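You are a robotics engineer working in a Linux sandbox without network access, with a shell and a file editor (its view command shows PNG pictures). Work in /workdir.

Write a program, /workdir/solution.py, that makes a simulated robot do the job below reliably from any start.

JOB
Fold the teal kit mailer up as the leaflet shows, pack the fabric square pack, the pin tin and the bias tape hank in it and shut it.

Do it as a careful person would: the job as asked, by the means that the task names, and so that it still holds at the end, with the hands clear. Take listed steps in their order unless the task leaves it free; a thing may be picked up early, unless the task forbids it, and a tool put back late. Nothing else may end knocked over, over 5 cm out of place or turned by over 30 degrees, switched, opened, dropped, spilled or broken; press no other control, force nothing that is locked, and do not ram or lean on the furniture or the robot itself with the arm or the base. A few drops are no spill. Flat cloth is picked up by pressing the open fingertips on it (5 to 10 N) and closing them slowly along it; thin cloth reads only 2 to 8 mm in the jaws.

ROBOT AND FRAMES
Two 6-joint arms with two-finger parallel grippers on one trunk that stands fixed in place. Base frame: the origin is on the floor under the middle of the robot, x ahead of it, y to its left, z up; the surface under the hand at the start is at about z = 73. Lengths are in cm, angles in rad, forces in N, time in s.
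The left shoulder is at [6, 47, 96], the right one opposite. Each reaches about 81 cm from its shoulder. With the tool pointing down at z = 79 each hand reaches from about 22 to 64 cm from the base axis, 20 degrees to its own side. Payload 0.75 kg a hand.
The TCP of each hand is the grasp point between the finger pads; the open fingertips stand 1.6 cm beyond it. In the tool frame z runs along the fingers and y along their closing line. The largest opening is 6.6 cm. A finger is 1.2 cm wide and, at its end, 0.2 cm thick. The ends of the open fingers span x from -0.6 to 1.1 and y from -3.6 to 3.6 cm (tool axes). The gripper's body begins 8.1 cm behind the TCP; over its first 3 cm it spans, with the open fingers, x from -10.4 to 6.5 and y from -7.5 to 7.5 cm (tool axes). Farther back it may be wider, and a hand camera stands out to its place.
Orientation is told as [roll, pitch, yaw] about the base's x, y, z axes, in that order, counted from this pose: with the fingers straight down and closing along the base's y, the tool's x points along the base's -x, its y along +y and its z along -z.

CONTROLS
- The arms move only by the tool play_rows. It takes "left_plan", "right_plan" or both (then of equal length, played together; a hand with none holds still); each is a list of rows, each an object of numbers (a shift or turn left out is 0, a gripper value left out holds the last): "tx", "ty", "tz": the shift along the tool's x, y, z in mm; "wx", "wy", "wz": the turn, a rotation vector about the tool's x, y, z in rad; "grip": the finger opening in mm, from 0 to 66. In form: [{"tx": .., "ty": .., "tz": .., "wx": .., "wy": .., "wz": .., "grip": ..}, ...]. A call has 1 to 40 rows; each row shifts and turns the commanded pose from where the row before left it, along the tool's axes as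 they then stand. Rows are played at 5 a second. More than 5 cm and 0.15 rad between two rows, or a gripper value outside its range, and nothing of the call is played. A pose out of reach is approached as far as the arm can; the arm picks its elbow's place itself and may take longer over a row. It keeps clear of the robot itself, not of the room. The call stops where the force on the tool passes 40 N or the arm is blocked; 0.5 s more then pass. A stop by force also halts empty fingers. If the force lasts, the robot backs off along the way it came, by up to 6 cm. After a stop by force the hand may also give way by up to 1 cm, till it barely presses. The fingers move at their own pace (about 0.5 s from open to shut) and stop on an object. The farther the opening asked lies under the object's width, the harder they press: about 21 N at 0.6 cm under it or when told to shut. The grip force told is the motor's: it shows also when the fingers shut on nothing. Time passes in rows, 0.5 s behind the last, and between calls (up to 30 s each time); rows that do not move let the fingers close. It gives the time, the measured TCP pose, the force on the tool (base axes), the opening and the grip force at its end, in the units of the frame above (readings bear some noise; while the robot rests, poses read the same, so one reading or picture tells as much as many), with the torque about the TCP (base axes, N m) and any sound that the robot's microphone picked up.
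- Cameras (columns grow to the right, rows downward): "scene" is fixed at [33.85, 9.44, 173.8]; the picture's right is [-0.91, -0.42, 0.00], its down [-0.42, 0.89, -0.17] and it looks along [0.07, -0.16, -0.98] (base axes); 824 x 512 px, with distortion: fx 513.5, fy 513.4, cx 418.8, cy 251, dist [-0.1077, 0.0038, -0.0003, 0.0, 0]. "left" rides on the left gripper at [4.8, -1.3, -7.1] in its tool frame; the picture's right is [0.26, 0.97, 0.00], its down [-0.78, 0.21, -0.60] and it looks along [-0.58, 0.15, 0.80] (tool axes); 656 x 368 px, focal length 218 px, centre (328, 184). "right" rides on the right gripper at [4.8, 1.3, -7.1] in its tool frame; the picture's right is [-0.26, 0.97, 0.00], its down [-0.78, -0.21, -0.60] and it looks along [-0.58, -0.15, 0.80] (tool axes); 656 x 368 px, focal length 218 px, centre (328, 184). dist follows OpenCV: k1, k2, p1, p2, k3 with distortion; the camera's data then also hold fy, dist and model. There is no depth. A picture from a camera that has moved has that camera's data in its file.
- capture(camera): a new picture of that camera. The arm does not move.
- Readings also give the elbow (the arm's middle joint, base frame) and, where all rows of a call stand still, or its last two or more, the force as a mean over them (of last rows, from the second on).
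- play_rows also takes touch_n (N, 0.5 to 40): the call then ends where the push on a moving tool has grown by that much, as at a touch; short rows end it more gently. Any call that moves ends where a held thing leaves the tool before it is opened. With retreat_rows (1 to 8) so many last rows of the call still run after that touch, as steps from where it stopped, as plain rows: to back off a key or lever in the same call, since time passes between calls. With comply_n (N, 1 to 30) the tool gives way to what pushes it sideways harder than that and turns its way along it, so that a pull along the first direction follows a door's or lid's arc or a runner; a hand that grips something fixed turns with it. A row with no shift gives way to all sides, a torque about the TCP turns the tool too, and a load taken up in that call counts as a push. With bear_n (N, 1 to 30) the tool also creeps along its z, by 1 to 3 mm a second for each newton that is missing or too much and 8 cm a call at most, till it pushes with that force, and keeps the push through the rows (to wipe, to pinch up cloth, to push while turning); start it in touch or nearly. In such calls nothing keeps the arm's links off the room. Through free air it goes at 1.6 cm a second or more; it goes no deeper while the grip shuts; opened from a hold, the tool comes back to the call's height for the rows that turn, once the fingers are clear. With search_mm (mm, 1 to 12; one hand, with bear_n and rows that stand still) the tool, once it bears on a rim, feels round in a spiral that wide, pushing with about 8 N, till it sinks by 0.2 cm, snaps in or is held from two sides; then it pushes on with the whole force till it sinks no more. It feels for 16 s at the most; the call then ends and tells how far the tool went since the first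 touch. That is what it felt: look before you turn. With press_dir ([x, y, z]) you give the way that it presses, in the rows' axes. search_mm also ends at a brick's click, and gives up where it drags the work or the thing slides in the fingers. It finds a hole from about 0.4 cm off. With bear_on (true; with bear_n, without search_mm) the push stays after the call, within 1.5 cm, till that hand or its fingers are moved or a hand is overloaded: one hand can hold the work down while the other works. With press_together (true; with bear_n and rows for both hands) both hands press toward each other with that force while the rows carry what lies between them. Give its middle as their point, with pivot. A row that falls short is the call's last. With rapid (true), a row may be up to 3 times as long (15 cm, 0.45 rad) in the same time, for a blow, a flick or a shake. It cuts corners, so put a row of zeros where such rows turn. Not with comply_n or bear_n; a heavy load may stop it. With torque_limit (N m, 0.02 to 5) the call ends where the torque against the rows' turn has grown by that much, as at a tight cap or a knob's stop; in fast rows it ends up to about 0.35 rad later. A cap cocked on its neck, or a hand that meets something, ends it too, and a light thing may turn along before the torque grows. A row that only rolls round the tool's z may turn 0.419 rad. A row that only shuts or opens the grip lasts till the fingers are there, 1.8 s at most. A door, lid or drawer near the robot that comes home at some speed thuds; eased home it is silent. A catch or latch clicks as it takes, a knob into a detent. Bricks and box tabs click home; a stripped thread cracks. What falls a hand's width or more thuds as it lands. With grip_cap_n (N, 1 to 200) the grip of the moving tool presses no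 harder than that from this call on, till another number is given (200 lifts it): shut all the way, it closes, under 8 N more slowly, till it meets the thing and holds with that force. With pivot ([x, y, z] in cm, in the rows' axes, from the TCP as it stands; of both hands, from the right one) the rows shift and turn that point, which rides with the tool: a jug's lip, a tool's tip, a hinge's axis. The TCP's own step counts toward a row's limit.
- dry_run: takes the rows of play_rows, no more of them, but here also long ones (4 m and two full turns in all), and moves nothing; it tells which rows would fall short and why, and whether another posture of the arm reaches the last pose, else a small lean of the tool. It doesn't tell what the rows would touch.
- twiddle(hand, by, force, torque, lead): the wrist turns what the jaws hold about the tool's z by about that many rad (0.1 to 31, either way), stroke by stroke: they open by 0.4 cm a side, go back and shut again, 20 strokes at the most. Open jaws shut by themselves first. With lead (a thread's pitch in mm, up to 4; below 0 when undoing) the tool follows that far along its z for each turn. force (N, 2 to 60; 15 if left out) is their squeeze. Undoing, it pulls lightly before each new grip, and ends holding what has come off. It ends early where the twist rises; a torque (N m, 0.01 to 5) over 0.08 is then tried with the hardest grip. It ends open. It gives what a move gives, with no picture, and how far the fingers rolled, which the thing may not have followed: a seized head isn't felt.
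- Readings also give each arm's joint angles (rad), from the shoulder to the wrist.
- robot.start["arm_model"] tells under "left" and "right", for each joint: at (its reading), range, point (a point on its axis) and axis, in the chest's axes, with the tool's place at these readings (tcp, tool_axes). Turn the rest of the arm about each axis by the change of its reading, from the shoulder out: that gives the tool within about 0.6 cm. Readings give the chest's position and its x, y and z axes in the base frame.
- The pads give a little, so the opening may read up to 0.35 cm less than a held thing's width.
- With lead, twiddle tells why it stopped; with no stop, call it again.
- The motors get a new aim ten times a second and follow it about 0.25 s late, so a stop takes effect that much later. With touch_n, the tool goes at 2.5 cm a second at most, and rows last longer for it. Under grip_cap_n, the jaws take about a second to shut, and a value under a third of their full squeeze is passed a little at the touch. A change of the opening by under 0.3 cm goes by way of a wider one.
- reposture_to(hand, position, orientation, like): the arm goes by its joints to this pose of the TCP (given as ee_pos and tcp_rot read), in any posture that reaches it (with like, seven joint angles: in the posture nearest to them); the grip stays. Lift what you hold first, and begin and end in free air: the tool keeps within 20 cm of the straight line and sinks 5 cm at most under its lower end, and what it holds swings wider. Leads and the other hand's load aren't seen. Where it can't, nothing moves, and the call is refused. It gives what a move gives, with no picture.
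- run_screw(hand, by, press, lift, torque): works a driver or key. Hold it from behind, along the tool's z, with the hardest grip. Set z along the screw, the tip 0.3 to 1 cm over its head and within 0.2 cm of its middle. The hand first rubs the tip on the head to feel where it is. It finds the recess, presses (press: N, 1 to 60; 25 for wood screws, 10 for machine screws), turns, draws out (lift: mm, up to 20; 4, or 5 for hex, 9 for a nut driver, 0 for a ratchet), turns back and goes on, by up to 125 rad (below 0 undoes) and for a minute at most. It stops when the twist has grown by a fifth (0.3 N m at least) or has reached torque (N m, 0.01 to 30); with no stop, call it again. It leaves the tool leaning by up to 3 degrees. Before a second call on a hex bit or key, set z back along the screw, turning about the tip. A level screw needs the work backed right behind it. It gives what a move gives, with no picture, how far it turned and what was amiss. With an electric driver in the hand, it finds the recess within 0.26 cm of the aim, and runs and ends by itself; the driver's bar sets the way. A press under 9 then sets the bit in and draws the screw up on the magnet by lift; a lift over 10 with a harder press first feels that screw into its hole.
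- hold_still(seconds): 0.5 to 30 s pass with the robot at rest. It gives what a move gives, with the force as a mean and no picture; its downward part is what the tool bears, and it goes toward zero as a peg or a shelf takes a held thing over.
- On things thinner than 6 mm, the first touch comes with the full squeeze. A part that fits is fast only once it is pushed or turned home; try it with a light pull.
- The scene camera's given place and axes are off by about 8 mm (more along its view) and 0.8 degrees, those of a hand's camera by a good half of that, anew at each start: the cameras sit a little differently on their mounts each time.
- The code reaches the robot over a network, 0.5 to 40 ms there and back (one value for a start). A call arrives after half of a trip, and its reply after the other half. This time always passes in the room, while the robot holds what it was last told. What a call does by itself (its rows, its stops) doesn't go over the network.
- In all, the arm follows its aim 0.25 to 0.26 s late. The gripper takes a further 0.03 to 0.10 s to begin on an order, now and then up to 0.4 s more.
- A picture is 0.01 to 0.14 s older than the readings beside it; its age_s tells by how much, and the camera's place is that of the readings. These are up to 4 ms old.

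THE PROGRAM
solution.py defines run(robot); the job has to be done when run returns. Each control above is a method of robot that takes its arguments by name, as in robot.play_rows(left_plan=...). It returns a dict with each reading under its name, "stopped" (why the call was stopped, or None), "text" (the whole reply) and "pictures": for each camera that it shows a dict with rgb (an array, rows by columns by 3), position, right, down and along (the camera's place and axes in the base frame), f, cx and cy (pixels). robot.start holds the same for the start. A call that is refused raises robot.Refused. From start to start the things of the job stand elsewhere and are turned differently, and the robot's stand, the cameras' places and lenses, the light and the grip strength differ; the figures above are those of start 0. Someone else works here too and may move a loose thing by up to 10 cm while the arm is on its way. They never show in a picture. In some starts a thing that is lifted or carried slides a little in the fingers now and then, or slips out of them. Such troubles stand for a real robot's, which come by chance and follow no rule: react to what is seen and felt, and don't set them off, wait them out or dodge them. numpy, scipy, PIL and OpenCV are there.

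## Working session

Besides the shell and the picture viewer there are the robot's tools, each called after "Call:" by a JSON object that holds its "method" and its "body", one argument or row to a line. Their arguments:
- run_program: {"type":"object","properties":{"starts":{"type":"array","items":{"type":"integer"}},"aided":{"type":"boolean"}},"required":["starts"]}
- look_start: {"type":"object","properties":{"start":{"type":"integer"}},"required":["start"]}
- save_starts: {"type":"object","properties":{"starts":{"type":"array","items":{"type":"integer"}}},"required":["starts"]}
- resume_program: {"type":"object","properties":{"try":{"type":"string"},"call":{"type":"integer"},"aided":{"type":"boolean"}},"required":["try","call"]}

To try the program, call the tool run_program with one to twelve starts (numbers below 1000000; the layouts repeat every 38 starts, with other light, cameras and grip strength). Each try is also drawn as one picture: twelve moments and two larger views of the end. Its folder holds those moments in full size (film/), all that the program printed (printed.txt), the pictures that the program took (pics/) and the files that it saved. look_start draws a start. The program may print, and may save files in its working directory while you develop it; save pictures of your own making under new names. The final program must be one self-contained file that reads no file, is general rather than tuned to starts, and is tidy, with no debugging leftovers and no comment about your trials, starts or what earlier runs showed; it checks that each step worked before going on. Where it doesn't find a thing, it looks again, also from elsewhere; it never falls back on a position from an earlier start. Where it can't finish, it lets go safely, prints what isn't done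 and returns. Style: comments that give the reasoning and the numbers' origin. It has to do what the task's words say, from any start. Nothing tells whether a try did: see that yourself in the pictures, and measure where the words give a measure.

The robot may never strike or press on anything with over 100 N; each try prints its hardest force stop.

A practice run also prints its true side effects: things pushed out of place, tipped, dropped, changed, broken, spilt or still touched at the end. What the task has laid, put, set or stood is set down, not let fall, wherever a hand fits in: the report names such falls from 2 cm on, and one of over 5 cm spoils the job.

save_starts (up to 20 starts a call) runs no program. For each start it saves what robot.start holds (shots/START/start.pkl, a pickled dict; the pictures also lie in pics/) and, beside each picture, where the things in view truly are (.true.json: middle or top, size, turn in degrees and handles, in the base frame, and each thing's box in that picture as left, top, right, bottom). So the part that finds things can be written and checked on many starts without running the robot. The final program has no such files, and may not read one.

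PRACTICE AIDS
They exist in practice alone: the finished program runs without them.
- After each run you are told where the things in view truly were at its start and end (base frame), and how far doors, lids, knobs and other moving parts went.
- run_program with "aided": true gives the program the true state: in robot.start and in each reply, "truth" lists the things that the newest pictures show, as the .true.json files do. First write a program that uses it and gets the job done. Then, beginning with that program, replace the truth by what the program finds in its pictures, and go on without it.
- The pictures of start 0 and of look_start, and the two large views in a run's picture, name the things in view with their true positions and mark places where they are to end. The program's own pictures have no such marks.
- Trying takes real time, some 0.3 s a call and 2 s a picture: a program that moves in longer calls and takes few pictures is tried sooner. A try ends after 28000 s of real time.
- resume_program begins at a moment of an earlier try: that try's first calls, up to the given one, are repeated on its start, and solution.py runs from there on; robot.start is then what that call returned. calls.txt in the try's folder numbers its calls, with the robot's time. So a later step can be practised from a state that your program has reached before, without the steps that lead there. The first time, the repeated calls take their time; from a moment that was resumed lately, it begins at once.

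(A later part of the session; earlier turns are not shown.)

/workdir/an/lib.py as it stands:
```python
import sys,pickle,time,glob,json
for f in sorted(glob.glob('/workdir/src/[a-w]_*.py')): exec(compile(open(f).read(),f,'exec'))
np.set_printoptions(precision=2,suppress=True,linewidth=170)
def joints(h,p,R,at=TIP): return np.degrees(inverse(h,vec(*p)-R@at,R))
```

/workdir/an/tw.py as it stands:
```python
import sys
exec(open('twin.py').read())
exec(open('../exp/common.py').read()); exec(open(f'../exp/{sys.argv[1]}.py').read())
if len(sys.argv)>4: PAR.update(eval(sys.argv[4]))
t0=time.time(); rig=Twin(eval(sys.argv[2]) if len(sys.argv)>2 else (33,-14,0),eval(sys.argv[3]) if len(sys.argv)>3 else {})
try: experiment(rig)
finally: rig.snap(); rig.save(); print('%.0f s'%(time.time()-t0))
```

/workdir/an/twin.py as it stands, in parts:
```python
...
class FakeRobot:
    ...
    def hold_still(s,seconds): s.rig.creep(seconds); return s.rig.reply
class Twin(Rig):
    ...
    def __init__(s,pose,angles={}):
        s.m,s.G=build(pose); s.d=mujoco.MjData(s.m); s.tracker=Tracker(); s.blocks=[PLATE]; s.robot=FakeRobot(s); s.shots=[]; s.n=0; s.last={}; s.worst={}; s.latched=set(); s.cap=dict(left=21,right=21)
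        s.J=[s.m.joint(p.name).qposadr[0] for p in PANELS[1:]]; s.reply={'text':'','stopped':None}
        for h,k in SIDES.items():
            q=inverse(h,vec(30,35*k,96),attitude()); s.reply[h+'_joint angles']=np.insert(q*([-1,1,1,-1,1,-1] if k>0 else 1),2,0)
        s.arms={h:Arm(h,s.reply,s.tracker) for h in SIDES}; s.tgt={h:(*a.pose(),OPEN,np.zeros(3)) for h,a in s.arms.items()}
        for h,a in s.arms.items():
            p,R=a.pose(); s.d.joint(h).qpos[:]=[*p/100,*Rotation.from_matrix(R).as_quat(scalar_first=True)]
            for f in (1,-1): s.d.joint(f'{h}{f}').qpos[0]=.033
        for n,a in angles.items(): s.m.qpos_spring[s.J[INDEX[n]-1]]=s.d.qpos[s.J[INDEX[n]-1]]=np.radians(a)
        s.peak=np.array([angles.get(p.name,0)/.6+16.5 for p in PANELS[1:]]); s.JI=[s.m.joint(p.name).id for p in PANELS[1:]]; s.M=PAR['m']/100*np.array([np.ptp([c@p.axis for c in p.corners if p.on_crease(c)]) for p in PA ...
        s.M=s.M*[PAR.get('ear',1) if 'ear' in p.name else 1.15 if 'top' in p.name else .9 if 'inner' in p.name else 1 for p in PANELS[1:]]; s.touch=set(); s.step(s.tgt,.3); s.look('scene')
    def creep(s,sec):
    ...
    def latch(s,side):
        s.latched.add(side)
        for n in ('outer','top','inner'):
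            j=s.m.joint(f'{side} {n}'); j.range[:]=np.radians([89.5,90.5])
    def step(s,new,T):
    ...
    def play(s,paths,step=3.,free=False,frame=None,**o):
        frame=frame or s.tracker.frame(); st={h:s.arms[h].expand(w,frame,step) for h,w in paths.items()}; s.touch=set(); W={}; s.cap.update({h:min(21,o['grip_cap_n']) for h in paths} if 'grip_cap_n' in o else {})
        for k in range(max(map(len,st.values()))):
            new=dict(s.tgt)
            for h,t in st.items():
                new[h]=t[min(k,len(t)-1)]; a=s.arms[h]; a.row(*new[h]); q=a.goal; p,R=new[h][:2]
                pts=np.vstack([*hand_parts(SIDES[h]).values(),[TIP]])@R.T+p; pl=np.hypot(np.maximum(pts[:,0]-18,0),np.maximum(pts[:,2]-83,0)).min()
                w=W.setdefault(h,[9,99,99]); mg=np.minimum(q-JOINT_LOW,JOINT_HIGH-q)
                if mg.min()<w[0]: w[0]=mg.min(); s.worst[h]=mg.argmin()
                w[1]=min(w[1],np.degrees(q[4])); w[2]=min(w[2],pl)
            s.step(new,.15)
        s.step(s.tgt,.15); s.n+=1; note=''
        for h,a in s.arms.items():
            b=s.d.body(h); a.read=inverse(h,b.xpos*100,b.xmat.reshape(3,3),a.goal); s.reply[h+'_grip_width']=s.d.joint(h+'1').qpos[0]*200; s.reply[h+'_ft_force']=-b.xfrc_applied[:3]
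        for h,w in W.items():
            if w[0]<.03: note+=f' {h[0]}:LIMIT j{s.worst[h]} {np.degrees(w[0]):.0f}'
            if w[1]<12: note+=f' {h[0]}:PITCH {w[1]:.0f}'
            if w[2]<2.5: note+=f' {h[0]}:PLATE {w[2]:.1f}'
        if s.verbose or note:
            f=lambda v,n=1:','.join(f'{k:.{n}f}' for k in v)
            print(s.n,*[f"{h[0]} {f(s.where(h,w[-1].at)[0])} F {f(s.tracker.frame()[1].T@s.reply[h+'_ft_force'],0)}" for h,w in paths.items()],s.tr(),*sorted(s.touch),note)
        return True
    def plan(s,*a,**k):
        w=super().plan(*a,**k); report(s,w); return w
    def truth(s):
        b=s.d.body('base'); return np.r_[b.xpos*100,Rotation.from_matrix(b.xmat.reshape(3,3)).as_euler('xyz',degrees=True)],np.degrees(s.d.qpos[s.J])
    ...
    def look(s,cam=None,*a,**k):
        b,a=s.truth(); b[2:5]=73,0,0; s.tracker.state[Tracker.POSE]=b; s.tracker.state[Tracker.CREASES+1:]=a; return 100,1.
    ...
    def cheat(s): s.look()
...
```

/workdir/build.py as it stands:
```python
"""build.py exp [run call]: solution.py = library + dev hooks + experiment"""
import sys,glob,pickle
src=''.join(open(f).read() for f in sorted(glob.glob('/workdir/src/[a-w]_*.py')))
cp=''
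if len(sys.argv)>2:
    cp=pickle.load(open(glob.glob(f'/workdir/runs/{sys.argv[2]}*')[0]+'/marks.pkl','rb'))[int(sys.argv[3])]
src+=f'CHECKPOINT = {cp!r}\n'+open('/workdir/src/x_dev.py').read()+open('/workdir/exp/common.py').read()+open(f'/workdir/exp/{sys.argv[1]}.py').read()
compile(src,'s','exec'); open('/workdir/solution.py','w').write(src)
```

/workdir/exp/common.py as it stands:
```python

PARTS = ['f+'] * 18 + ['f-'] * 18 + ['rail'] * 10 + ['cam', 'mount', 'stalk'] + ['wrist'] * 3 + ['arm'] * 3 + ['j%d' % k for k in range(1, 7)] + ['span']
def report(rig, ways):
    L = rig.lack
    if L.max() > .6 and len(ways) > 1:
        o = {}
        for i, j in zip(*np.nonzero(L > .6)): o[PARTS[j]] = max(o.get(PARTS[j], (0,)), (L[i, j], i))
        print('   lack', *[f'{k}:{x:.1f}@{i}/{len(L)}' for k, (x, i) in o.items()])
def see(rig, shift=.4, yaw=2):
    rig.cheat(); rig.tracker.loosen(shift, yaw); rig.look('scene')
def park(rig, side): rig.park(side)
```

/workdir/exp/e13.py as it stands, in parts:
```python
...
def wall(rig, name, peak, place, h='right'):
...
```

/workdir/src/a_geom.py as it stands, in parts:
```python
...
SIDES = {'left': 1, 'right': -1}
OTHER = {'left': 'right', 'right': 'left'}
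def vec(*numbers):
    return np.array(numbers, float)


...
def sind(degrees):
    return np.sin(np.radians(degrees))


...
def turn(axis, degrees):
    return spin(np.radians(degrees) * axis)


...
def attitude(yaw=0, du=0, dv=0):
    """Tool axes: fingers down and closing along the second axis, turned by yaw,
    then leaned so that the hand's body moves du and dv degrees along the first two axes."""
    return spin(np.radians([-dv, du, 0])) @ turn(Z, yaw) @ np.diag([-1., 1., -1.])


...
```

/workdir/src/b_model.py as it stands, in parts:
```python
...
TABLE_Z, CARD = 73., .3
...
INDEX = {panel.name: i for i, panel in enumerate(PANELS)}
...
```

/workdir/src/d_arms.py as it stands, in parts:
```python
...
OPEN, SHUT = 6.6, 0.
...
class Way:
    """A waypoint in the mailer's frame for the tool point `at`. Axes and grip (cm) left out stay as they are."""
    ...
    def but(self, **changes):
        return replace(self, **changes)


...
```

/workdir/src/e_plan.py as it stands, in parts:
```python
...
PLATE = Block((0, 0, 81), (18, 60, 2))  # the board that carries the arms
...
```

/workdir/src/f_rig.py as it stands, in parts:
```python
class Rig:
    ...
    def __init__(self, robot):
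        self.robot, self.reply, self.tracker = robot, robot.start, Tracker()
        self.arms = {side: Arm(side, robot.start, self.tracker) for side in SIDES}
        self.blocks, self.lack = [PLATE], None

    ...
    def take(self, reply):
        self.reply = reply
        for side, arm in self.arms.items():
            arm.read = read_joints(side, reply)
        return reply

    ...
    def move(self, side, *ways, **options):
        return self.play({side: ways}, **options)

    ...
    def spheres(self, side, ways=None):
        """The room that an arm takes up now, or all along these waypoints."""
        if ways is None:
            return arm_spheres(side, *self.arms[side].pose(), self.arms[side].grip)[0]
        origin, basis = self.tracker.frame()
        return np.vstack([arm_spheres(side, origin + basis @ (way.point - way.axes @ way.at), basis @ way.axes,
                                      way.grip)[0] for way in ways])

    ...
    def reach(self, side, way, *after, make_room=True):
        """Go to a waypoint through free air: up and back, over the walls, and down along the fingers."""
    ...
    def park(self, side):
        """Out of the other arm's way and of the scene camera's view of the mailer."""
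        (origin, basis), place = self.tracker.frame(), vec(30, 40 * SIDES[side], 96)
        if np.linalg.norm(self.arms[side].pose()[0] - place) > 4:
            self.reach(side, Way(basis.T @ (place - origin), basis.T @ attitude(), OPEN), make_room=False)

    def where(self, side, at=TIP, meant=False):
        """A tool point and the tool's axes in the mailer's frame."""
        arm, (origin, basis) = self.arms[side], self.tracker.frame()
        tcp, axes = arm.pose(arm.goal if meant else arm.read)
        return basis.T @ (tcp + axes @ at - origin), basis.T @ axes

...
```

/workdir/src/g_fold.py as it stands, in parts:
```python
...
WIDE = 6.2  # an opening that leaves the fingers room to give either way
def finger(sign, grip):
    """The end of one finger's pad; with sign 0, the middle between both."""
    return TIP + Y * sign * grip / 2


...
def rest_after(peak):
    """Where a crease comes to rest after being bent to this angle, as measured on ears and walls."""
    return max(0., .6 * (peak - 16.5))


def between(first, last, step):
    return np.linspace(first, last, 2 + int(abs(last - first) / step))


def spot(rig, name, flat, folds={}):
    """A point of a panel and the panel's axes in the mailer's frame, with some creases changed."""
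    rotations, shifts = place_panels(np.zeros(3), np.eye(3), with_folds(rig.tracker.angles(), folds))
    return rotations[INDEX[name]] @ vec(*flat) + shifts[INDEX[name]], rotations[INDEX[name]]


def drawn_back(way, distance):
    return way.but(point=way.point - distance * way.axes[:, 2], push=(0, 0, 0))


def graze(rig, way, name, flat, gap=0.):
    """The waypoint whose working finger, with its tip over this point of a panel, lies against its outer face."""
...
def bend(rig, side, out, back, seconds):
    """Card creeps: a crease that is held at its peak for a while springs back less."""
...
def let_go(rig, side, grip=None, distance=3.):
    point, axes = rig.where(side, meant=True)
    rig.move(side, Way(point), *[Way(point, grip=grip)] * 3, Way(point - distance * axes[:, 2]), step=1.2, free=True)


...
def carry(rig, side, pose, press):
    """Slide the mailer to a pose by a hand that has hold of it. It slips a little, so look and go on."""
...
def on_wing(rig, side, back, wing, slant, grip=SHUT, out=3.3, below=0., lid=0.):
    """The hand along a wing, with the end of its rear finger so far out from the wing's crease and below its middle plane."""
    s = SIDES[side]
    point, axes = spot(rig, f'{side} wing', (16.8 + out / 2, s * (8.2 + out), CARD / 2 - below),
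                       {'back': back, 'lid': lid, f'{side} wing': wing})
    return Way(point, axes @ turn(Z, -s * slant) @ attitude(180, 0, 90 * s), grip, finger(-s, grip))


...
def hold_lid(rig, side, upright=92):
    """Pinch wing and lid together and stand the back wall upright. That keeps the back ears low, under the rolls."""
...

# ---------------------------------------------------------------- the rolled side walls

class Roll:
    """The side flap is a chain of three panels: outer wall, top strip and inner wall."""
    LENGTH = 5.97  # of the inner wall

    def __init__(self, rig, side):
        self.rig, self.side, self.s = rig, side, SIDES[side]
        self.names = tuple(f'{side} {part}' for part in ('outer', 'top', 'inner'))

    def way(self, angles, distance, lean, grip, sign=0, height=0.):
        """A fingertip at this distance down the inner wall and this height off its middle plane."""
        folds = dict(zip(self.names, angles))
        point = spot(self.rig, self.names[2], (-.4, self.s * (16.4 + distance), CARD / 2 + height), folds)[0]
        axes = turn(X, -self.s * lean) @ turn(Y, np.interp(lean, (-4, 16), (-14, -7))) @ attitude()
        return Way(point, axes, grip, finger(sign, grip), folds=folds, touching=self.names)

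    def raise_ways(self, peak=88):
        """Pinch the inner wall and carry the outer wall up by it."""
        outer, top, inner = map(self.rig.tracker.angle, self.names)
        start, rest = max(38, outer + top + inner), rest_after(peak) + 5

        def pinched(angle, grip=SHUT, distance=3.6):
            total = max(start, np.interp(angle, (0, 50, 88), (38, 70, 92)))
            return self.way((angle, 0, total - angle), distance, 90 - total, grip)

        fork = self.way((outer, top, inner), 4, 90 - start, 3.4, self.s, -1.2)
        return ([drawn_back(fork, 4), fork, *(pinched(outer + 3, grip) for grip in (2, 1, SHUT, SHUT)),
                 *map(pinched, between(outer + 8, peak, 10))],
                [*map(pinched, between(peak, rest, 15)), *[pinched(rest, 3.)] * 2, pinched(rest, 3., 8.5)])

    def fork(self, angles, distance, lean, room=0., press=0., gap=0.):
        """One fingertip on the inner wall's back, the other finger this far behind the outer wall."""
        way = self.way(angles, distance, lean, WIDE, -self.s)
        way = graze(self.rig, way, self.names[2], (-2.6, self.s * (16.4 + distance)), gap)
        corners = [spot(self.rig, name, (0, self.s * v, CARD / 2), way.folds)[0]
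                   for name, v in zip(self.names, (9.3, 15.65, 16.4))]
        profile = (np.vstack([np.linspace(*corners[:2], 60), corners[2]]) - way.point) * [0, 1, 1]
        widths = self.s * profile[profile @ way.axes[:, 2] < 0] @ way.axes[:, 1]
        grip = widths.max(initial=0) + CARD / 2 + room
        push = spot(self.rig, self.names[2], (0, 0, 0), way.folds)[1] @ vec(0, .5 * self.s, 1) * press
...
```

Call:
{"method": "resume_program", "body": {
  "try": "067_start12",
  "call": 194,
  "aided": true
}}

```text
start 12: the program ran to its end; ended at 669 s after 10 calls; force stops 0; side effects: kit box lid is still touched; kit box right inner is still touched; picture: runs/070_start12/film.png
truly, at the start (base frame, cm): teal kit mailer middle [38.2, -12.3, 73.1], turned -102.0 degrees; fabric square pack middle [55.6, 26.0, 74.2], turned 121.0 degrees; teal kit mailer inside top [38.6, -12.4, 73.3], turned -102.0 degrees; pin tin middle [48.5, 22.8, 74.2], turned 112.0 degrees; bias tape hank middle [42.2, 18.7, 74.2], turned 120.0 degrees; teal kit mailer front wall middle [29.6, -10.5, 73.1], turned to 0.0 degrees (shut 90.0, open 0.0); notions tray middle [49.0, 22.6, 73.6], turned 117.0 degrees; teal kit mailer left front ear middle [32.1, 0.7, 73.1], turned to -0.0 degrees (shut 90.0, open 0.0); teal kit mailer left outer wall middle [40.8, -0.1, 73.1], turned to -0.0 degrees (shut 90.0, open 0.0); teal kit mailer right front ear middle [27.3, -21.7, 73.1], turned to -0.0 degrees (shut 90.0, open 0.0); teal kit mailer left inner wall middle [42.3, 6.6, 73.1], turned to 0.0 degrees (shut 90.0, open 0.0); teal kit mailer back wall middle [46.8, -14.2, 73.1], turned to -0.0 degrees (shut 90.0, open 0.0); teal kit mailer right outer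 wall middle [35.5, -24.6, 73.1], turned to -0.0 degrees (shut 90.0, open 0.0); teal kit mailer left wall top middle [41.6, 3.3, 73.1], turned to 0.0 degrees (shut 90.0, open 0.0); teal kit mailer left back ear middle [49.1, -2.9, 73.1], turned to 0.0 degrees (shut 90.0, open 0.0); teal kit mailer right wall top middle [34.8, -28.0, 73.1], turned to 0.0 degrees (shut 90.0, open 0.0)
truly, at the end (base frame, cm): teal kit mailer middle [35.7, -14.6, 73.2], turned -92.0 degrees; fabric square pack middle [55.6, 26.0, 74.2], turned 121.0 degrees; teal kit mailer inside top [36.1, -14.6, 73.3], turned -92.0 degrees; pin tin middle [48.5, 22.8, 74.2], turned 112.0 degrees; bias tape hank middle [42.2, 18.7, 74.2], turned 120.0 degrees; teal kit mailer right front ear middle [32.0, -23.5, 76.4], turned to 89.2 degrees (shut 90.0, open 0.0); teal kit mailer left lid wing middle [42.4, -4.3, 84.9], turned to 0.1 degrees (shut 90.0, open 0.0); teal kit mailer right inner wall middle [35.5, -22.2, 76.8], turned to 85.6 degrees (shut 90.0, open 0.0); teal kit mailer right outer wall middle [35.4, -24.0, 76.3], turned to 88.4 degrees (shut 90.0, open 0.0); teal kit mailer right wall top middle [35.4, -23.8, 79.6], turned to 72.6 degrees (shut 90.0, open 0.0); teal kit mailer left back ear middle [39.3, -5.3, 76.2], turned to 79.9 degrees (shut 90.0, open 0.0); teal kit mailer lid middle [42.1, -14.8, 84.9], turned to -4.4 degrees (shut 90.0, open 0.0); teal kit mailer front wall middle [29.7, -14.4, 76.3], turned to 83.6 degrees (shut 90.0, open 0.0); teal kit mailer back wall middle [41.4, -14.8, 76.3], turned to 88.7 degrees (shut 90.0, open 0.0); teal kit mailer right lid wing middle [41.5, -25.3, 85.0], turned to 7.1 degrees (shut 90.0, open 0.0); teal kit mailer left front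 ear middle [32.4, -4.9, 76.4], turned to 76.1 degrees (shut 90.0, open 0.0)
truly, parts that move: teal kit mailer front wall turns from 90 (shut) to 0 (open) degrees: 0 at the start, 0 to 86.1 on the way, 83.6 at the end; teal kit mailer left front ear turns from 90 (shut) to 0 (open) degrees: -0 at the start, -0 to 76.2 on the way, 76.1 at the end; teal kit mailer left outer wall turns from 90 (shut) to 0 (open) degrees: -0 at the start, -0 to 0.3 on the way, 0.3 at the end; teal kit mailer right front ear turns from 90 (shut) to 0 (open) degrees: -0 at the start, -0 to 90.3 on the way, 89.2 at the end; teal kit mailer left inner wall turns from 90 (shut) to 0 (open) degrees: 0 at the start, 0 to 30.3 on the way, 30.3 at the end; teal kit mailer back wall turns from 90 (shut) to 0 (open) degrees: -0 at the start, -0 to 90 on the way, 88.7 at the end; teal kit mailer right outer wall turns from 90 (shut) to 0 (open) degrees: -0 at the start, -0 to 90.4 on the way, 88.4 at the end; teal kit mailer left wall top turns from 90 (shut) to 0 (open) degrees: 0 at the start, -0.2 to 0 on the way, -0.2 at the end
195 l 5.6,7.6,10.6 e 0.6,0.4,-0.2 F 10,-7,6 g0.20 H -5,-3,4 |36.2 -14.3 0.1 y-2 t0| RFE=89 RT=81 RI=71 RO=88 RBE=89 LBE=80 L=-4 F=83 RW=7 B=89 
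196 r -2.4,-8.3,3.2 e 0.2,0.4,0.4 F 2,4,3 g1.69 H 8,-6,6 RI=89 RO=90 RT=78 
197 r -2.4,-8.3,3.2 e 0.2,0.4,0.4 F -4,-3,26 g1.66 H 8,-5,6 
198 r -2.4,-8.3,3.2 e 0.2,0.3,0.4 F -3,-3,34 g1.67 H 8,-4,5 
199 r -2.4,-8.3,2.9 e 0.2,0.4,0.1 F 1,2,38 g1.72 H 7,-5,6 RI=91 
200 look r 17 0.68 [ 36.4 -14.5  -2.6] F=88 B=85 L=-5 LFE=76 LBE=80 LI=31 RFE=81 RBE=82 RO=52 RT=55 RI=39 RW=8 / |36.3 -14.3 0.0 y-2 t0| RFE=90 RI=91 RO=90 RT=77 RBE=90 LBE=80 L=-4 F=84 RW=7 B=89 
201 r -3.0,-8.9,1.7 e -0.4,-0.3,-1.1 F 4,6,-3 g1.52 H 5,-5,5 |35.9 -14.7 0.1 y-1 t0| RI=102 RT=72 LFE=76 
202 r -2.9,-8.5,1.8 e 0.1,0.5,0.1 F 6,5,-5 g4.02 H 5,-4,6 RI=86 RO=88 
204 look r 16 0.89 [ 36.4 -14.5  -2.6] F=88 B=85 L=-5 LFE=76 LBE=80 LI=31 RFE=81 RBE=82 RO=52 RT=55 RI=39 RW=8 / |35.7 -14.6 0.1 y-2 t0| RFE=89 RI=86 RO=88 RT=73 RBE=89 LBE=80 L=-4 F=84 B=89 RW=7
```

```bash
cd /workdir; cat > exp/e28.py <<'E'
def experiment(rig):
    R, L = 'right', 'left'; rig.strict = False
    w = on_wing(rig, L, 97, 0, 22, out=-1, lid=-14).but(push=-10 * Z); rig.move(L, w.but(point=w.point - .4 * X), step=.3)
    A = lambda lean: turn(X, lean) @ turn(Y, -21) @ attitude()
    rig.move(R, Way((-1.6, -8.1, 2.4), A(-2), 2.8), Way((-.9, -8.3, 1.4), A(-6), 2.8), step=.6)
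    w = Way((-.9, -8.85, 1.4), A(-6), SHUT)
    rig.move(R, *[w] * 4)
    rig.move(R, w.but(push=-10 * Z))
    for lean in (-11, -16): rig.move(R, w.but(axes=A(lean), at=finger(1, 0), point=w.point + .06 * (lean + 6) * Y, push=-10 * Z))
    rig.look(R)
    p = rig.where(R)[0]; rig.move(R, *[Way(p, grip=4)] * 3, grip_cap_n=200); rig.take(rig.robot.hold_still(seconds=10)); rig.look(R)
E
python build.py e28 067_start12 194
```

```text
(no output)
```

Call:
{"method": "resume_program", "body": {
  "try": "067_start12",
  "call": 194,
  "aided": true
}}

```text
start 12: the program ran to its end; ended at 667 s after 10 calls; force stops 0; side effects: kit box lid is still touched; picture: runs/071_start12/film.png
truly, at the start (base frame, cm): teal kit mailer middle [38.2, -12.3, 73.1], turned -102.0 degrees; fabric square pack middle [55.6, 26.0, 74.2], turned 121.0 degrees; teal kit mailer inside top [38.6, -12.4, 73.3], turned -102.0 degrees; pin tin middle [48.5, 22.8, 74.2], turned 112.0 degrees; bias tape hank middle [42.2, 18.7, 74.2], turned 120.0 degrees; teal kit mailer front wall middle [29.6, -10.5, 73.1], turned to 0.0 degrees (shut 90.0, open 0.0); notions tray middle [49.0, 22.6, 73.6], turned 117.0 degrees; teal kit mailer left front ear middle [32.1, 0.7, 73.1], turned to -0.0 degrees (shut 90.0, open 0.0); teal kit mailer left outer wall middle [40.8, -0.1, 73.1], turned to -0.0 degrees (shut 90.0, open 0.0); teal kit mailer right front ear middle [27.3, -21.7, 73.1], turned to -0.0 degrees (shut 90.0, open 0.0); teal kit mailer left inner wall middle [42.3, 6.6, 73.1], turned to 0.0 degrees (shut 90.0, open 0.0); teal kit mailer back wall middle [46.8, -14.2, 73.1], turned to -0.0 degrees (shut 90.0, open 0.0); teal kit mailer right outer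 wall middle [35.5, -24.6, 73.1], turned to -0.0 degrees (shut 90.0, open 0.0); teal kit mailer left wall top middle [41.6, 3.3, 73.1], turned to 0.0 degrees (shut 90.0, open 0.0); teal kit mailer left back ear middle [49.1, -2.9, 73.1], turned to 0.0 degrees (shut 90.0, open 0.0); teal kit mailer right wall top middle [34.8, -28.0, 73.1], turned to 0.0 degrees (shut 90.0, open 0.0)
truly, at the end (base frame, cm): teal kit mailer middle [36.3, -14.2, 73.2], turned -92.0 degrees; fabric square pack middle [55.6, 26.0, 74.2], turned 121.0 degrees; teal kit mailer inside top [36.7, -14.2, 73.3], turned -92.0 degrees; pin tin middle [48.5, 22.8, 74.2], turned 112.0 degrees; bias tape hank middle [42.2, 18.7, 74.2], turned 120.0 degrees; teal kit mailer right inner wall middle [36.1, -22.8, 76.5], turned to 99.1 degrees (shut 90.0, open 0.0); teal kit mailer right outer wall middle [36.0, -23.5, 76.3], turned to 89.6 degrees (shut 90.0, open 0.0); teal kit mailer left lid wing middle [43.0, -3.8, 84.9], turned to 0.1 degrees (shut 90.0, open 0.0); teal kit mailer right front ear middle [32.6, -23.1, 76.4], turned to 89.5 degrees (shut 90.0, open 0.0); teal kit mailer right wall top middle [36.1, -23.2, 79.5], turned to 80.2 degrees (shut 90.0, open 0.0); teal kit mailer left back ear middle [39.9, -4.8, 76.2], turned to 79.9 degrees (shut 90.0, open 0.0); teal kit mailer lid middle [42.7, -14.4, 84.9], turned to -4.5 degrees (shut 90.0, open 0.0); teal kit mailer front wall middle [30.3, -14.0, 76.3], turned to 83.5 degrees (shut 90.0, open 0.0); teal kit mailer back wall middle [42.1, -14.3, 76.3], turned to 88.7 degrees (shut 90.0, open 0.0); teal kit mailer right lid wing middle [42.1, -24.9, 85.0], turned to 7.1 degrees (shut 90.0, open 0.0); teal kit mailer left front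 ear middle [33.1, -4.5, 76.4], turned to 76.1 degrees (shut 90.0, open 0.0)
truly, parts that move: teal kit mailer front wall turns from 90 (shut) to 0 (open) degrees: 0 at the start, 0 to 83.5 on the way, 83.5 at the end; teal kit mailer left front ear turns from 90 (shut) to 0 (open) degrees: -0 at the start, -0 to 76.2 on the way, 76.1 at the end; teal kit mailer left outer wall turns from 90 (shut) to 0 (open) degrees: -0 at the start, -0 to -0 on the way, -0 at the end; teal kit mailer right front ear turns from 90 (shut) to 0 (open) degrees: -0 at the start, -0 to 90 on the way, 89.5 at the end; teal kit mailer left inner wall turns from 90 (shut) to 0 (open) degrees: 0 at the start, 0 to 0 on the way, 0 at the end; teal kit mailer back wall turns from 90 (shut) to 0 (open) degrees: -0 at the start, -0 to 88.9 on the way, 88.7 at the end; teal kit mailer right outer wall turns from 90 (shut) to 0 (open) degrees: -0 at the start, -0 to 90.4 on the way, 89.6 at the end; teal kit mailer left wall top turns from 90 (shut) to 0 (open) degrees: 0 at the start, 0 to 0 on the way, 0 at the end
195 l 5.6,7.6,10.6 e 0.6,0.4,-0.2 F 10,-7,6 g0.20 H -5,-3,4 |36.2 -14.3 0.1 y-2 t0| RFE=89 RT=81 RI=71 RO=88 LBE=80 L=-4 F=83 RW=7 B=89 LFE=76 
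196 r -0.9,-8.0,1.5 e -0.0,0.3,0.1 F -3,-5,5 g2.83 H 8,-7,6 RI=78 RT=87 
197 r -0.8,-8.5,1.4 e 0.1,0.4,0.0 F 5,8,0 g0.88 H 7,-3,6 |36.4 -14.2 0.1 y-2 t0| RO=90 RI=111 RT=69 
198 r -0.8,-8.5,1.4 e 0.1,0.3,-0.0 F -0,2,14 g0.88 H 6,-4,6 
199 r -0.7,-8.6,1.4 e 0.2,0.5,0.0 F -4,-7,11 g1.21 H 7,-3,6 RI=102 RT=78 
200 r -0.8,-8.8,1.3 e 0.1,0.7,-0.1 F -2,-7,12 g1.64 H 6,-3,7 heard: click, click RI=100 RT=80 
201 look r 8 0.89 [ 36.4 -14.5  -2.6] F=88 B=85 L=-5 LFE=76 LBE=80 LI=31 RFE=81 RBE=82 RO=52 RT=55 RI=39 RW=8 / |36.4 -14.2 0.0 y-2 t0| RO=90 RI=100 RFE=90 RT=80 LBE=80 L=-4 F=84 B=89 RW=7 LFE=76 
202 r -0.6,-8.6,1.6 e 0.1,0.2,0.2 F -1,-4,-4 g3.96 H 6,-2,8 
204 look r 16 0.94 [ 36.4 -14.5  -2.6] F=88 B=85 L=-5 LFE=76 LBE=80 LI=31 RFE=81 RBE=82 RO=52 RT=55 RI=39 RW=8 / |36.3 -14.2 0.1 y-2 t0| RI=99 RO=90 RFE=90 RT=80 LBE=80 L=-4 F=84 B=89 RW=7 LFE=76
```

```bash
cd /workdir; python - <<'E'
s=open('src/g_fold.py').read()
i=s.index('# ---------------------------------------------------------------- the rolled side walls')
s=s[:i]+'''# ---------------------------------------------------------------- the rolled side walls

class Roll:
    """The side flap is a chain of three panels: outer wall, top strip and inner wall."""

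    def __init__(self, rig, side):
        self.rig, self.side, self.s = rig, side, SIDES[side]
        self.names = tuple(f'{side} {part}' for part in ('outer', 'top', 'inner'))

    def angles(self):
        return [self.rig.tracker.angle(name) for name in self.names]

    def expect(self, angles, spread):
        for name, angle in zip(self.names, angles):
            self.rig.tracker.expect(name, angle, spread)

    def axes(self, lean):
        """Leaning outward. Near upright the hand slants forward, to keep its camera mount in front of the lid."""
        return turn(X, -self.s * lean) @ turn(Y, np.interp(lean, (-3, 16), (-21, -7))) @ attitude()

    def way(self, angles, distance, lean, grip, sign=0, height=0.):
        """A fingertip at this distance down the inner wall and this height off its middle plane."""
        folds = dict(zip(self.names, angles))
        point = spot(self.rig, self.names[2], (-.4, self.s * (16.4 + distance), CARD / 2 + height), folds)[0]
        return Way(point, self.axes(lean), grip, finger(sign, grip), folds=folds, touching=self.names)

    def raise_ways(self, peak=88):
        """Pinch the inner wall and carry the outer wall up by it."""
        outer, top, inner = self.angles()
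        start, rest = max(38, outer + top + inner), rest_after(peak) + 5

        def pinched(angle, grip=SHUT, distance=3.6):
            total = max(start, np.interp(angle, (0, 50, 88), (38, 70, 80)))
            return self.way((angle, 0, total - angle), distance, 90 - total, grip)

        fork = self.way((outer, top, inner), 4, 90 - start, 3.4, self.s, -1.2)
        return ([drawn_back(fork, 4), fork, *(pinched(outer + 3, grip) for grip in (2, 1, SHUT, SHUT)),
                 *map(pinched, between(outer + 8, peak, 10))],
                [*map(pinched, between(peak, rest, 15)), *[pinched(rest, 3.)] * 2, pinched(rest, 3., 8.5)])

    def pressing(self, angles, distance, lean, press=0., gap=0.):
        """The back of the shut fingers on the inner wall's back."""
        way = graze(self.rig, self.way(angles, distance, lean, SHUT), self.names[2], (-.4, self.s * (16.4 + distance)), gap)
        return way.but(push=press * vec(0, -.5 * self.s, -1))

    def crease_ways(self):
        """The strip's crease is still stiff. The fingers' backs lay the inner wall level and drag the strip over."""
        now = self.angles()
        out = [self.pressing(*row) for row in (
            (now, 1.7, 52, 0, 2), (now, 1.7, 52, 0, .3), ((68, 0, 27), 1.6, 56), ((87, 3, 40), 1.5, 60, 1),
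            ((90, 15, 60), 1.5, 62, 2), ((90, 25, 72), 1.5, 62, 5), ((90, 55, 45), 1.5, 62, 10), ((90, 88, 12), 1.5, 62, 14))]
        return out, [self.pressing(*row) for row in (((88, 55, 40), 1.5, 62), ((70, 52, 35), 1.5, 56), ((50, 50, 30), 1.5, 52, 0, 2))]

    def fork(self, angles, distance, lean, along, room):
        """One fingertip on the inner wall's back, the other finger this far behind the outer wall."""
        way = graze(self.rig, self.way(angles, distance, lean, WIDE, -self.s), self.names[2], (along, self.s * (16.4 + distance)))
        corners = [spot(self.rig, name, (0, self.s * v, CARD / 2), way.folds)[0]
                   for name, v in zip(self.names, (9.3, 15.65, 16.4))]
        profile = (np.vstack([np.linspace(*corners[:2], 60), corners[2]]) - way.point) * [0, 1, 1]
        widths = self.s * profile[profile @ way.axes[:, 2] < 0] @ way.axes[:, 1]
        grip = widths.max(initial=0) + CARD / 2 + room
        return way.but(grip=grip, at=finger(-self.s, grip))

    def close_ways(self):
        outer = self.angles()[0] + 6
        return [self.fork(*row) for row in (
            ((outer, 60, 100 - outer), 4, 50, -2.6, .7), ((72, 60, 42), 3.7, 40, -2.6, 0), ((90, 60, 42), 3.2, 27, -2.6, .1),
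            ((90, 72, 55), 3, 16, -2.6, .1), ((90, 80, 72), 3.3, 6, -2.4, .1), ((90, 84, 76), 4.4, -2, -1.6, .1),
            ((90, 85, 80), 5.2, -5, -.9, .1))]

    def squeezed(self, lean=-5):
        """Both walls between the fingers, the inner fingertip low."""
        opening = 1.05 - 5.1 * sind(lean)
        return Way((-.9, self.s * (8.35 + opening / 2), 1.4), self.axes(lean), SHUT, folds=dict(zip(self.names, (90, 80, 100))), touching=self.names)
'''
open('src/g_fold.py','w').write(s)
s=open('src/f_rig.py').read()
s=s.replace("self.blocks, self.lack = [PLATE], None","self.blocks, self.lack, self.clicks = [PLATE], None, 0")
s=s.replace("        self.reply = reply\n        for side","        self.reply = reply\n        self.clicks += sum(line.count('click') for line in reply['text'].splitlines() if 'heard' in line)\n        for side")
open('src/f_rig.py','w').write(s)
s=open('an/twin.py').read()
s=s.replace("s.latched=set();","s.latched=set(); s.clicks=0;")
s=s.replace("for n in ('outer','top','inner'):\n            j=s.m.joint(f'{side} {n}'); j.range[:]=np.radians([89.5,90.5])","for n,a in (('outer',90),('top',80),('inner',100)):\n            j=s.m.joint(f'{side} {n}'); j.range[:]=np.radians([a-.5,a+.5])")
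s=s.replace("s.step(s.tgt,.15); s.n+=1; note=''","s.step(s.tgt,.15); s.n+=1; note=''\n        for h in SIDES:\n            o,t,i=(s.truth()[1][INDEX[f'{h} {n}']-1] for n in ('outer','top','inner'))\n            if h not in s.latched and o>87 and t>78 and t+i>177: s.latch(h); s.clicks+=2; note+=' CLICK'")
s=s.replace("s.touch=set(); s.step(s.tgt,.3)","[s.latch(h) for h in SIDES if angles.get(h+' inner',0)>95]; s.touch=set(); s.step(s.tgt,.3)")
open('an/twin.py','w').write(s)
E
cat > exp/e29.py <<'E'
def steps(rig, side, ways, n):
    for k in range(0, len(ways), n): rig.move(side, *ways[k:k + n], step=1.2)
def lid_way(rig, side, back, lid=0, press=10): return on_wing(rig, side, back, 0, 22, out=-1, lid=lid).but(push=-press * Z)
def do_roll(rig, side):
    roll, H = Roll(rig, side), OTHER[side]
    out, back = roll.crease_ways(); rig.plan(side, out, rig.spheres(H)); rig.reach(side, out[0]); rig.look(side); out, back = roll.crease_ways(); steps(rig, side, out[1:-3], 2)
    rig.move(H, lid_way(rig, H, 92))
    steps(rig, side, out[-3:], 1); rig.take(rig.robot.hold_still(seconds=8)); rig.move(side, *back, step=1.2, free=True)
    rig.move(H, lid_way(rig, H, 93, -14, 14), step=1); see(rig); rig.cheat()
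    ways = roll.close_ways(); rig.plan(side, ways, rig.spheres(H)); rig.reach(side, drawn_back(ways[0], 4.5)); steps(rig, side, ways[:5], 2)
    rig.move(H, lid_way(rig, H, 100, -17), step=.3); steps(rig, side, ways[5:], 2)
    rig.move(side, *[roll.squeezed()] * 4); clicks = rig.clicks
    miss = (rig.where(side)[0] - roll.squeezed().point) * Y
    for lean in (-5, -10, -15, -20):
        w = roll.squeezed(lean); rig.move(side, w.but(point=w.point + miss, push=-10 * Z))
        if rig.clicks > clicks: break
    roll.expect((90, 80, 100), 1)
def experiment(rig):
    R, L = 'right', 'left'; rig.cheat(); rig.chunk = 4; roll = Roll(rig, R)
    if not rig.arms[L].push.any(): w = roll.squeezed(); rig.reach(R, drawn_back(w, 8).but(grip=4)); rig.move(R, w.but(grip=4))
    rig.move(R, *[roll.squeezed(-2)] * 3, roll.squeezed(-2).but(push=-8 * Z))
    if rig.arms[L].push.any(): let_go(rig, L, 4, 6); park(rig, L)
    see(rig); carry(rig, R, vec(33, -13, 0), 8); let_go(rig, R, 4, 8); see(rig); rig.cheat()
    hold_lid(rig, R, 88); see(rig); rig.cheat()
    out, back = Roll(rig, L).raise_ways(); rig.plan(L, out, rig.spheres(R)); bend(rig, L, out, back, 5); see(rig); rig.cheat()
    do_roll(rig, L); let_go(rig, L, 4, 8); let_go(rig, R, 4, 6); park(rig, L); park(rig, R); see(rig)
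E
cd an; python tw.py e29 "(36.3,-14.2,-2)" "{'front':84,'back':82,'left back ear':80,'right back ear':85,'left front ear':75,'right front ear':85,'right outer':89,'right top':79,'right inner':100,'left inner':31,'right wing':7}" | sed 's/r.f>L r.f>RW//'
```

```text
1 l -8.6,53.9,23.0 F 0,0,-0 F=85 B=92 LFE=75 LBE=80 LI=30 RFE=90 RBE=90 RO=90 RT=79 RI=100 RW=7 |36.6 -14.2 -0.0 y-2 t0|  
2 r -3.8,-8.4,8.9 F 0,-0,-0  
3 r -0.9,-9.1,1.5 F 0,-0,-0 L=-3 |36.9 -14.4 -0.0 y-1 t0|  r.mount>RW 
4 r -0.9,-9.0,1.4 F -0,-0,8 |37.2 -14.2 -0.0 y-2 t0|  r.f>F r.f>RI r.f>RO r.mount>RW 
5 r -5.2,-8.1,1.4 F 2,-1,8 |33.3 -13.1 0.0 y-0 t0|  r.f>F r.f>RI r.f>RO r.mount>RW 
6 r -4.5,-8.7,8.9 F -0,0,0 B=85 |33.0 -12.9 -0.0 y-1 t0|  r.f>F r.f>RI r.f>RO r.mount>RW 
7 r 9.2,-16.2,15.1 F -0,0,-0  
8 r 6.0,-7.2,10.8 F 0,-0,-0 B=88 L=0 RW=0   
9 r 6.1,-7.2,10.8 F 0,-0,8   
10 l -0.9,23.6,3.6 F 0,-0,-0   
11 l -0.4,19.2,2.8 F -0,0,-0 LI=36  l.f>LI  
12 l -0.4,17.7,6.4 F -0,1,-1 LO=26 LI=29  l.f>LI  
13 l -0.4,13.1,10.2 F -0,2,0 LFE=86 LBE=86 LO=67 LT=-3 LI=11 |32.7 -12.9 0.0 y-1 t0|  l.f>LI  
14 l -0.4,10.3,10.7 F -0,1,-1 B=85 L=3 LFE=89 LBE=89 LO=87 LT=-6 LI=-1  l.f>LI  
15 l -0.4,17.1,13.3 F -0,0,0 LFE=79 LBE=80 LO=39 LT=-0 LI=31 |32.4 -12.9 0.1 y-1 t1|  l.f>LI  
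16 l -0.3,17.1,4.5 F 0,-0,-0   
17 l -0.4,12.2,8.3 F -0,0,-0 LFE=86 LBE=86 LO=65 LI=36  l.f>LI  
18 l -0.5,7.9,8.0 F -1,2,2 LFE=90 LBE=90 LO=90 LT=11 LI=59 |32.5 -13.0 -0.0 y-0 t0|  l.f>LI  
19 r 5.4,-7.3,10.6 F 1,-1,8 B=92 L=1  l.f>LI  
20 l -0.4,7.4,7.4 F -0,2,5 LT=15 LI=80  l.f>LI  
21 l -0.4,6.9,7.0 F -0,2,8 LT=63 LI=47  l.f>LI  
22 l -0.4,6.7,6.6 F -0,5,13 LT=90 LI=39  l.f>LT  
23 l 1.5,12.3,7.6 F 0,0,0 LFE=80 LBE=86 LO=42 LT=47 |32.2 -12.9 -0.0 y-0 t0|  l.f>LI l.f>LT  
24 r 6.3,-7.2,10.5 F 2,0,11 B=86 L=-7 LBE=82 |31.9 -12.8 -0.0 y-1 t0|   
25 l -3.1,13.0,10.1 F 0,-0,-0   
26 l -2.6,7.2,7.4 F -0,1,0 LFE=87 LBE=87 LO=72 LT=53 LI=49 |31.7 -12.8 0.0 y-1 t0|  l.f>LI l.f>LO  
27 l -2.6,6.2,5.2 F -0,1,1 LFE=89 LBE=89 LO=88 LT=65 LI=60  l.f>LI l.f>LO  
28 l -2.4,6.9,4.0 F -0,1,2 LT=77 LI=73  l.f>LI l.f>LO  
29 r 5.3,-7.3,10.5 F 2,-1,8 B=92 |31.4 -12.8 -0.0 y-1 t0|  l.f>LI l.f>LO  
30 l -1.0,7.0,1.7 F -1,0,1 LT=82 LI=81 |31.2 -12.7 -0.0 y-1 t0|  l.f>LI l.f>LO  
31 l -1.0,9.1,1.8 F -1,0,4 LO=90 LI=102  l.f>LI l.f>LO   CLICK
32 l -1.0,9.1,1.8 F -1,0,14  l.f>LI l.f>LO  
33 l -1.0,9.3,1.8 F -1,-0,14  l.f>LI l.f>LO  
34 l -1.0,9.4,1.8 F -1,-0,14  l.f>LI l.f>LO  
35 l -1.0,9.6,1.7 F -1,-1,13  l.f>LI l.f>LO l.mount>L   l:LIMIT j1 -4
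36 l -4.0,8.0,8.3 F -0,-0,0 B=88 L=-4 LI=99 |30.6 -12.8 -0.0 y-1 t0|  l.f>LI l.f>LO l.mount>L   l:LIMIT j2 -20
37 r 5.3,-12.7,12.9 F 0,-0,0 B=85 L=-0 RW=7 |30.4 -12.8 -0.0 y0 t0|   
   lack j2:1.5@0/21 j3:3.1@0/21 span:1.2@0/21
38 l -2.4,52.8,23.0 F -0,-0,-0  
39 r -1.6,-27.2,23.1 F -0,0,-0  
56 s
```

```bash
cd /workdir; python - <<'E'
s=open('exp/e29.py').read()
s=s.replace("rig.move(side, *[roll.squeezed()] * 4); clicks = rig.clicks","clicks = rig.clicks; rig.move(side, *[roll.squeezed()] * 4)")
s=s.replace("    roll.expect((90, 80, 100), 1)\n","    roll.expect((90, 80, 100), 1)\n    w = roll.squeezed(lean); w = w.but(point=w.point + miss, grip=4); rig.move(side, w, w, w.but(axes=roll.axes(-2)), step=1)\n")
s=s.replace("rig.chunk = 4; roll = Roll(rig, R)","rig.chunk = 4; roll = Roll(rig, R); roll.expect((90, 80, 100), 1)")
s=s.replace("    rig.move(R, *[roll.squeezed(-2)] * 3, roll.squeezed(-2).but(push=-8 * Z))","    w = roll.squeezed(-3); w = w.but(point=w.point + .3 * Y); rig.move(R, w.but(grip=4), *[w] * 3, w.but(push=-8 * Z))")
open('exp/e29.py','w').write(s)
E
python build.py e29 071_start12 204
```

```text
(no output)
```

Call:
{"method": "resume_program", "body": {
  "try": "071_start12",
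  "call": 204,
  "aided": true
}}

```text
start 12: the program ran to its end; ended at 780 s after 51 calls; force stops 2, the hardest at 42 N; side effects: none; picture: runs/072_start12/film.png
truly, at the start (base frame, cm): teal kit mailer middle [38.2, -12.3, 73.1], turned -102.0 degrees; fabric square pack middle [55.6, 26.0, 74.2], turned 121.0 degrees; teal kit mailer inside top [38.6, -12.4, 73.3], turned -102.0 degrees; pin tin middle [48.5, 22.8, 74.2], turned 112.0 degrees; bias tape hank middle [42.2, 18.7, 74.2], turned 120.0 degrees; teal kit mailer front wall middle [29.6, -10.5, 73.1], turned to 0.0 degrees (shut 90.0, open 0.0); notions tray middle [49.0, 22.6, 73.6], turned 117.0 degrees; teal kit mailer left front ear middle [32.1, 0.7, 73.1], turned to -0.0 degrees (shut 90.0, open 0.0); teal kit mailer left outer wall middle [40.8, -0.1, 73.1], turned to -0.0 degrees (shut 90.0, open 0.0); teal kit mailer right front ear middle [27.3, -21.7, 73.1], turned to -0.0 degrees (shut 90.0, open 0.0); teal kit mailer left inner wall middle [42.3, 6.6, 73.1], turned to 0.0 degrees (shut 90.0, open 0.0); teal kit mailer back wall middle [46.8, -14.2, 73.1], turned to -0.0 degrees (shut 90.0, open 0.0); teal kit mailer right outer wall middle [35.5, -24.6, 73.1], turned to -0.0 degrees (shut 90.0, open 0.0); teal kit mailer left wall top middle [41.6, 3.3, 73.1], turned to 0.0 degrees (shut 90.0, open 0.0); teal kit mailer left back ear middle [49.1, -2.9, 73.1], turned to 0.0 degrees (shut 90.0, open 0.0); teal kit mailer right wall top middle [34.8, -28.0, 73.1], turned to 0.0 degrees (shut 90.0, open 0.0)
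truly, at the end (base frame, cm): teal kit mailer middle [32.5, -12.8, 73.1], turned -91.0 degrees; fabric square pack middle [55.6, 26.0, 74.2], turned 121.0 degrees; teal kit mailer inside top [32.9, -12.8, 73.3], turned -91.0 degrees; pin tin middle [48.5, 22.8, 74.2], turned 112.0 degrees; bias tape hank middle [42.2, 18.7, 74.2], turned 120.0 degrees; teal kit mailer right lid wing middle [38.3, -23.4, 85.0], turned to 6.4 degrees (shut 90.0, open 0.0); teal kit mailer right wall top middle [32.4, -21.8, 79.5], turned to 79.9 degrees (shut 90.0, open 0.0); teal kit mailer right outer wall middle [32.4, -22.2, 76.3], turned to 89.6 degrees (shut 90.0, open 0.0); teal kit mailer right front ear middle [28.9, -21.8, 76.4], turned to 89.5 degrees (shut 90.0, open 0.0); teal kit mailer right inner wall middle [32.4, -21.5, 76.5], turned to 99.3 degrees (shut 90.0, open 0.0); teal kit mailer tuck flap middle [39.1, -12.9, 93.2], turned to 0.2 degrees (shut 90.0, open 0.0); teal kit mailer lid middle [38.7, -12.9, 84.9], turned to -1.2 degrees (shut 90.0, open 0.0); notions tray middle [49.0, 22.6, 73.6], turned 117.0 degrees; teal kit mailer front wall middle [26.5, -12.8, 76.3], turned to 83.6 degrees (shut 90.0, open 0.0); teal kit mailer back wall middle [38.2, -12.9, 76.3], turned to 87.9 degrees (shut 90.0, open 0.0); teal kit mailer left lid wing middle [38.8, -2.4, 85.0], turned to 0.1 degrees (shut 90.0, open 0.0)
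truly, parts that move: teal kit mailer front wall turns from 90 (shut) to 0 (open) degrees: 0 at the start, 0 to 83.6 on the way, 83.6 at the end; teal kit mailer left front ear turns from 90 (shut) to 0 (open) degrees: -0 at the start, -0 to 90.1 on the way, 81.6 at the end; teal kit mailer left outer wall turns from 90 (shut) to 0 (open) degrees: -0 at the start, -0 to 90.4 on the way, 51.2 at the end; teal kit mailer right front ear turns from 90 (shut) to 0 (open) degrees: -0 at the start, -0 to 90 on the way, 89.5 at the end; teal kit mailer left inner wall turns from 90 (shut) to 0 (open) degrees: 0 at the start, -1.3 to 130.4 on the way, 69.7 at the end; teal kit mailer back wall turns from 90 (shut) to 0 (open) degrees: -0 at the start, -0 to 88.9 on the way, 87.9 at the end; teal kit mailer right outer wall turns from 90 (shut) to 0 (open) degrees: -0 at the start, -0 to 90.4 on the way, 89.6 at the end; teal kit mailer left wall top turns from 90 (shut) to 0 (open) degrees: 0 at the start, -3.6 to 60.6 on the way, 31.7 at the end
0.4,-0.1,0.8 F -3,7,5 g0.01 LI=41 LT=10 LO=90 L=-1 
231 r 5.6,-7.3,11.0 e 0.4,-0.1,0.2 F 4,-2,11 g0.19 H -3,6,6 L=3 
232 l 0.1,7.2,8.3 e 0.5,-0.2,0.9 F -3,5,8 g0.01 H 5,-2,11 LI=54 LT=12 
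233 l -0.0,7.2,7.2 e 0.4,0.1,0.0 F -3,5,9 g0.01 H 5,-2,12 LT=14 LI=82 
234 l 0.1,7.0,7.0 e 0.5,0.0,0.3 F -3,8,16 g0.01 H 4,-1,11 LT=24 LI=71 
236 l 1.6,12.3,8.7 e 0.1,0.0,1.1 F 4,-6,-7 g0.01 H 3,-1,13 LI=43 LT=16 LO=56 LBE=86 LFE=83 
237 r 6.7,-7.3,11.0 e 0.5,-0.1,0.3 F -3,1,15 g0.19 |33.4 -12.9 0.2 y-1 t2| L=-6 
238 look s 205 0.81 [ 33.5 -12.7  -0.1] F=87 B=89 L=-7 LFE=82 LBE=86 LO=55 LT=16 LI=43 RFE=89 RBE=79 RO=90 RT=79 RI=100 RW=6 / |33.4 -12.9 0.2 y-1 t2| RW=6 LI=43 LT=16 LO=55 RT=80 L=-6 LFE=82 RI=99 RO=90 B=89 
239 l -2.8,11.6,10.6 e 0.3,-0.1,-0.2 F -2,5,5 g5.89 H -4,1,16 LI=45 
240 l -2.5,7.0,7.6 e 0.1,-0.1,0.3 F -4,7,5 g4.81 H -2,1,14 |33.4 -12.9 0.1 y-1 t0| LT=25 LI=70 LFE=88 LO=79 
241 l -2.5,5.9,5.4 e 0.1,-0.1,0.4 F -3,10,5 g3.61 H -1,1,15 LT=31 LI=93 LFE=90 LO=90 
242 l -2.4,6.5,4.0 e -0.0,-0.3,0.2 F -2,7,5 g2.82 H -2,-0,14 |33.4 -13.1 0.1 y0 t0| LI=120 LT=27 LO=89 
243 r 5.7,-7.6,11.0 e 0.6,-0.4,0.3 F 9,-0,4 g0.19 |33.1 -13.2 0.0 y-2 t0| L=-2 
244 l -1.2,6.6,1.8 e -0.3,-0.4,0.2 F -6,12,4 g2.92 H 6,0,3 LI=130 LO=90 LT=30 
245 l -1.0,8.7,1.7 e -0.1,-0.4,0.3 F 6,-16,-0 g0.89 H 7,-1,3 LI=122 LT=58 
246 l -1.0,8.7,1.6 e -0.1,-0.0,0.2 F -7,15,19 g0.89 H 7,-1,2 LI=120 LT=60 
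247 l -1.0,8.9,1.5 e -0.1,-0.1,0.1 F -6,16,17 g1.21 H 8,-1,3 
248 l -1.0,9.0,1.5 e -0.1,-0.2,0.1 F -6,16,16 g1.67 H 5,-1,3 
249 l -1.1,9.1,1.5 e -0.0,0.0,-0.0 F -6,15,16 g1.75 H 6,-1,3 left hand out of reach, approached as far as the arm can: row 1 (row 1: joint 2 at its end (1 is at the shoulder); short by 0.1 cm and 0.07 rad) 
250 l -1.1,9.5,1.2 e -0.0,-0.0,-0.0 F 2,-8,12 g3.90 H 6,-1,4 left hand out of reach, approached as far as the arm can: row 1 (row 1: joint 2 at its end (1 is at the shoulder); short by 0.8 cm and 0.052 rad) LI=118 LT=56 
251 l -4.0,7.6,7.8 e -0.0,0.2,-0.5 F -4,16,2 g4.03 H 3,1,4 |31.7 -12.9 0.6 y0 t5| LI=81 LT=36 LFE=86 LO=74 L=1 
252 r 5.4,-12.6,13.3 e 0.1,0.2,0.4 F 6,2,-7 g3.99 |32.5 -12.8 0.0 y-1 t0| LI=70 LFE=82 LT=32 LO=51 L=-1 
   lack j2:1.5@0/21 j3:3.1@0/21 span:1.2@0/21
253 l -3.9,52.6,22.7 e -0.3,-0.1,-0.4 F -1,-2,3 g6.59 
254 r -3.2,-27.5,23.3 e 0.3,-0.1,0.3 F 0,1,5 g6.60 
255 look s 207 0.78 [ 32.7 -12.6  -0.1] F=86 B=89 LFE=82 LBE=86 LO=90 LT=80 LI=100 RFE=89 RBE=79 RO=90 RT=79 RI=100 RW=6 / |32.5 -12.8 0.0 y-1 t0| RW=6 RT=80 RO=90 RFE=90 RI=99 F=84 B=88
```

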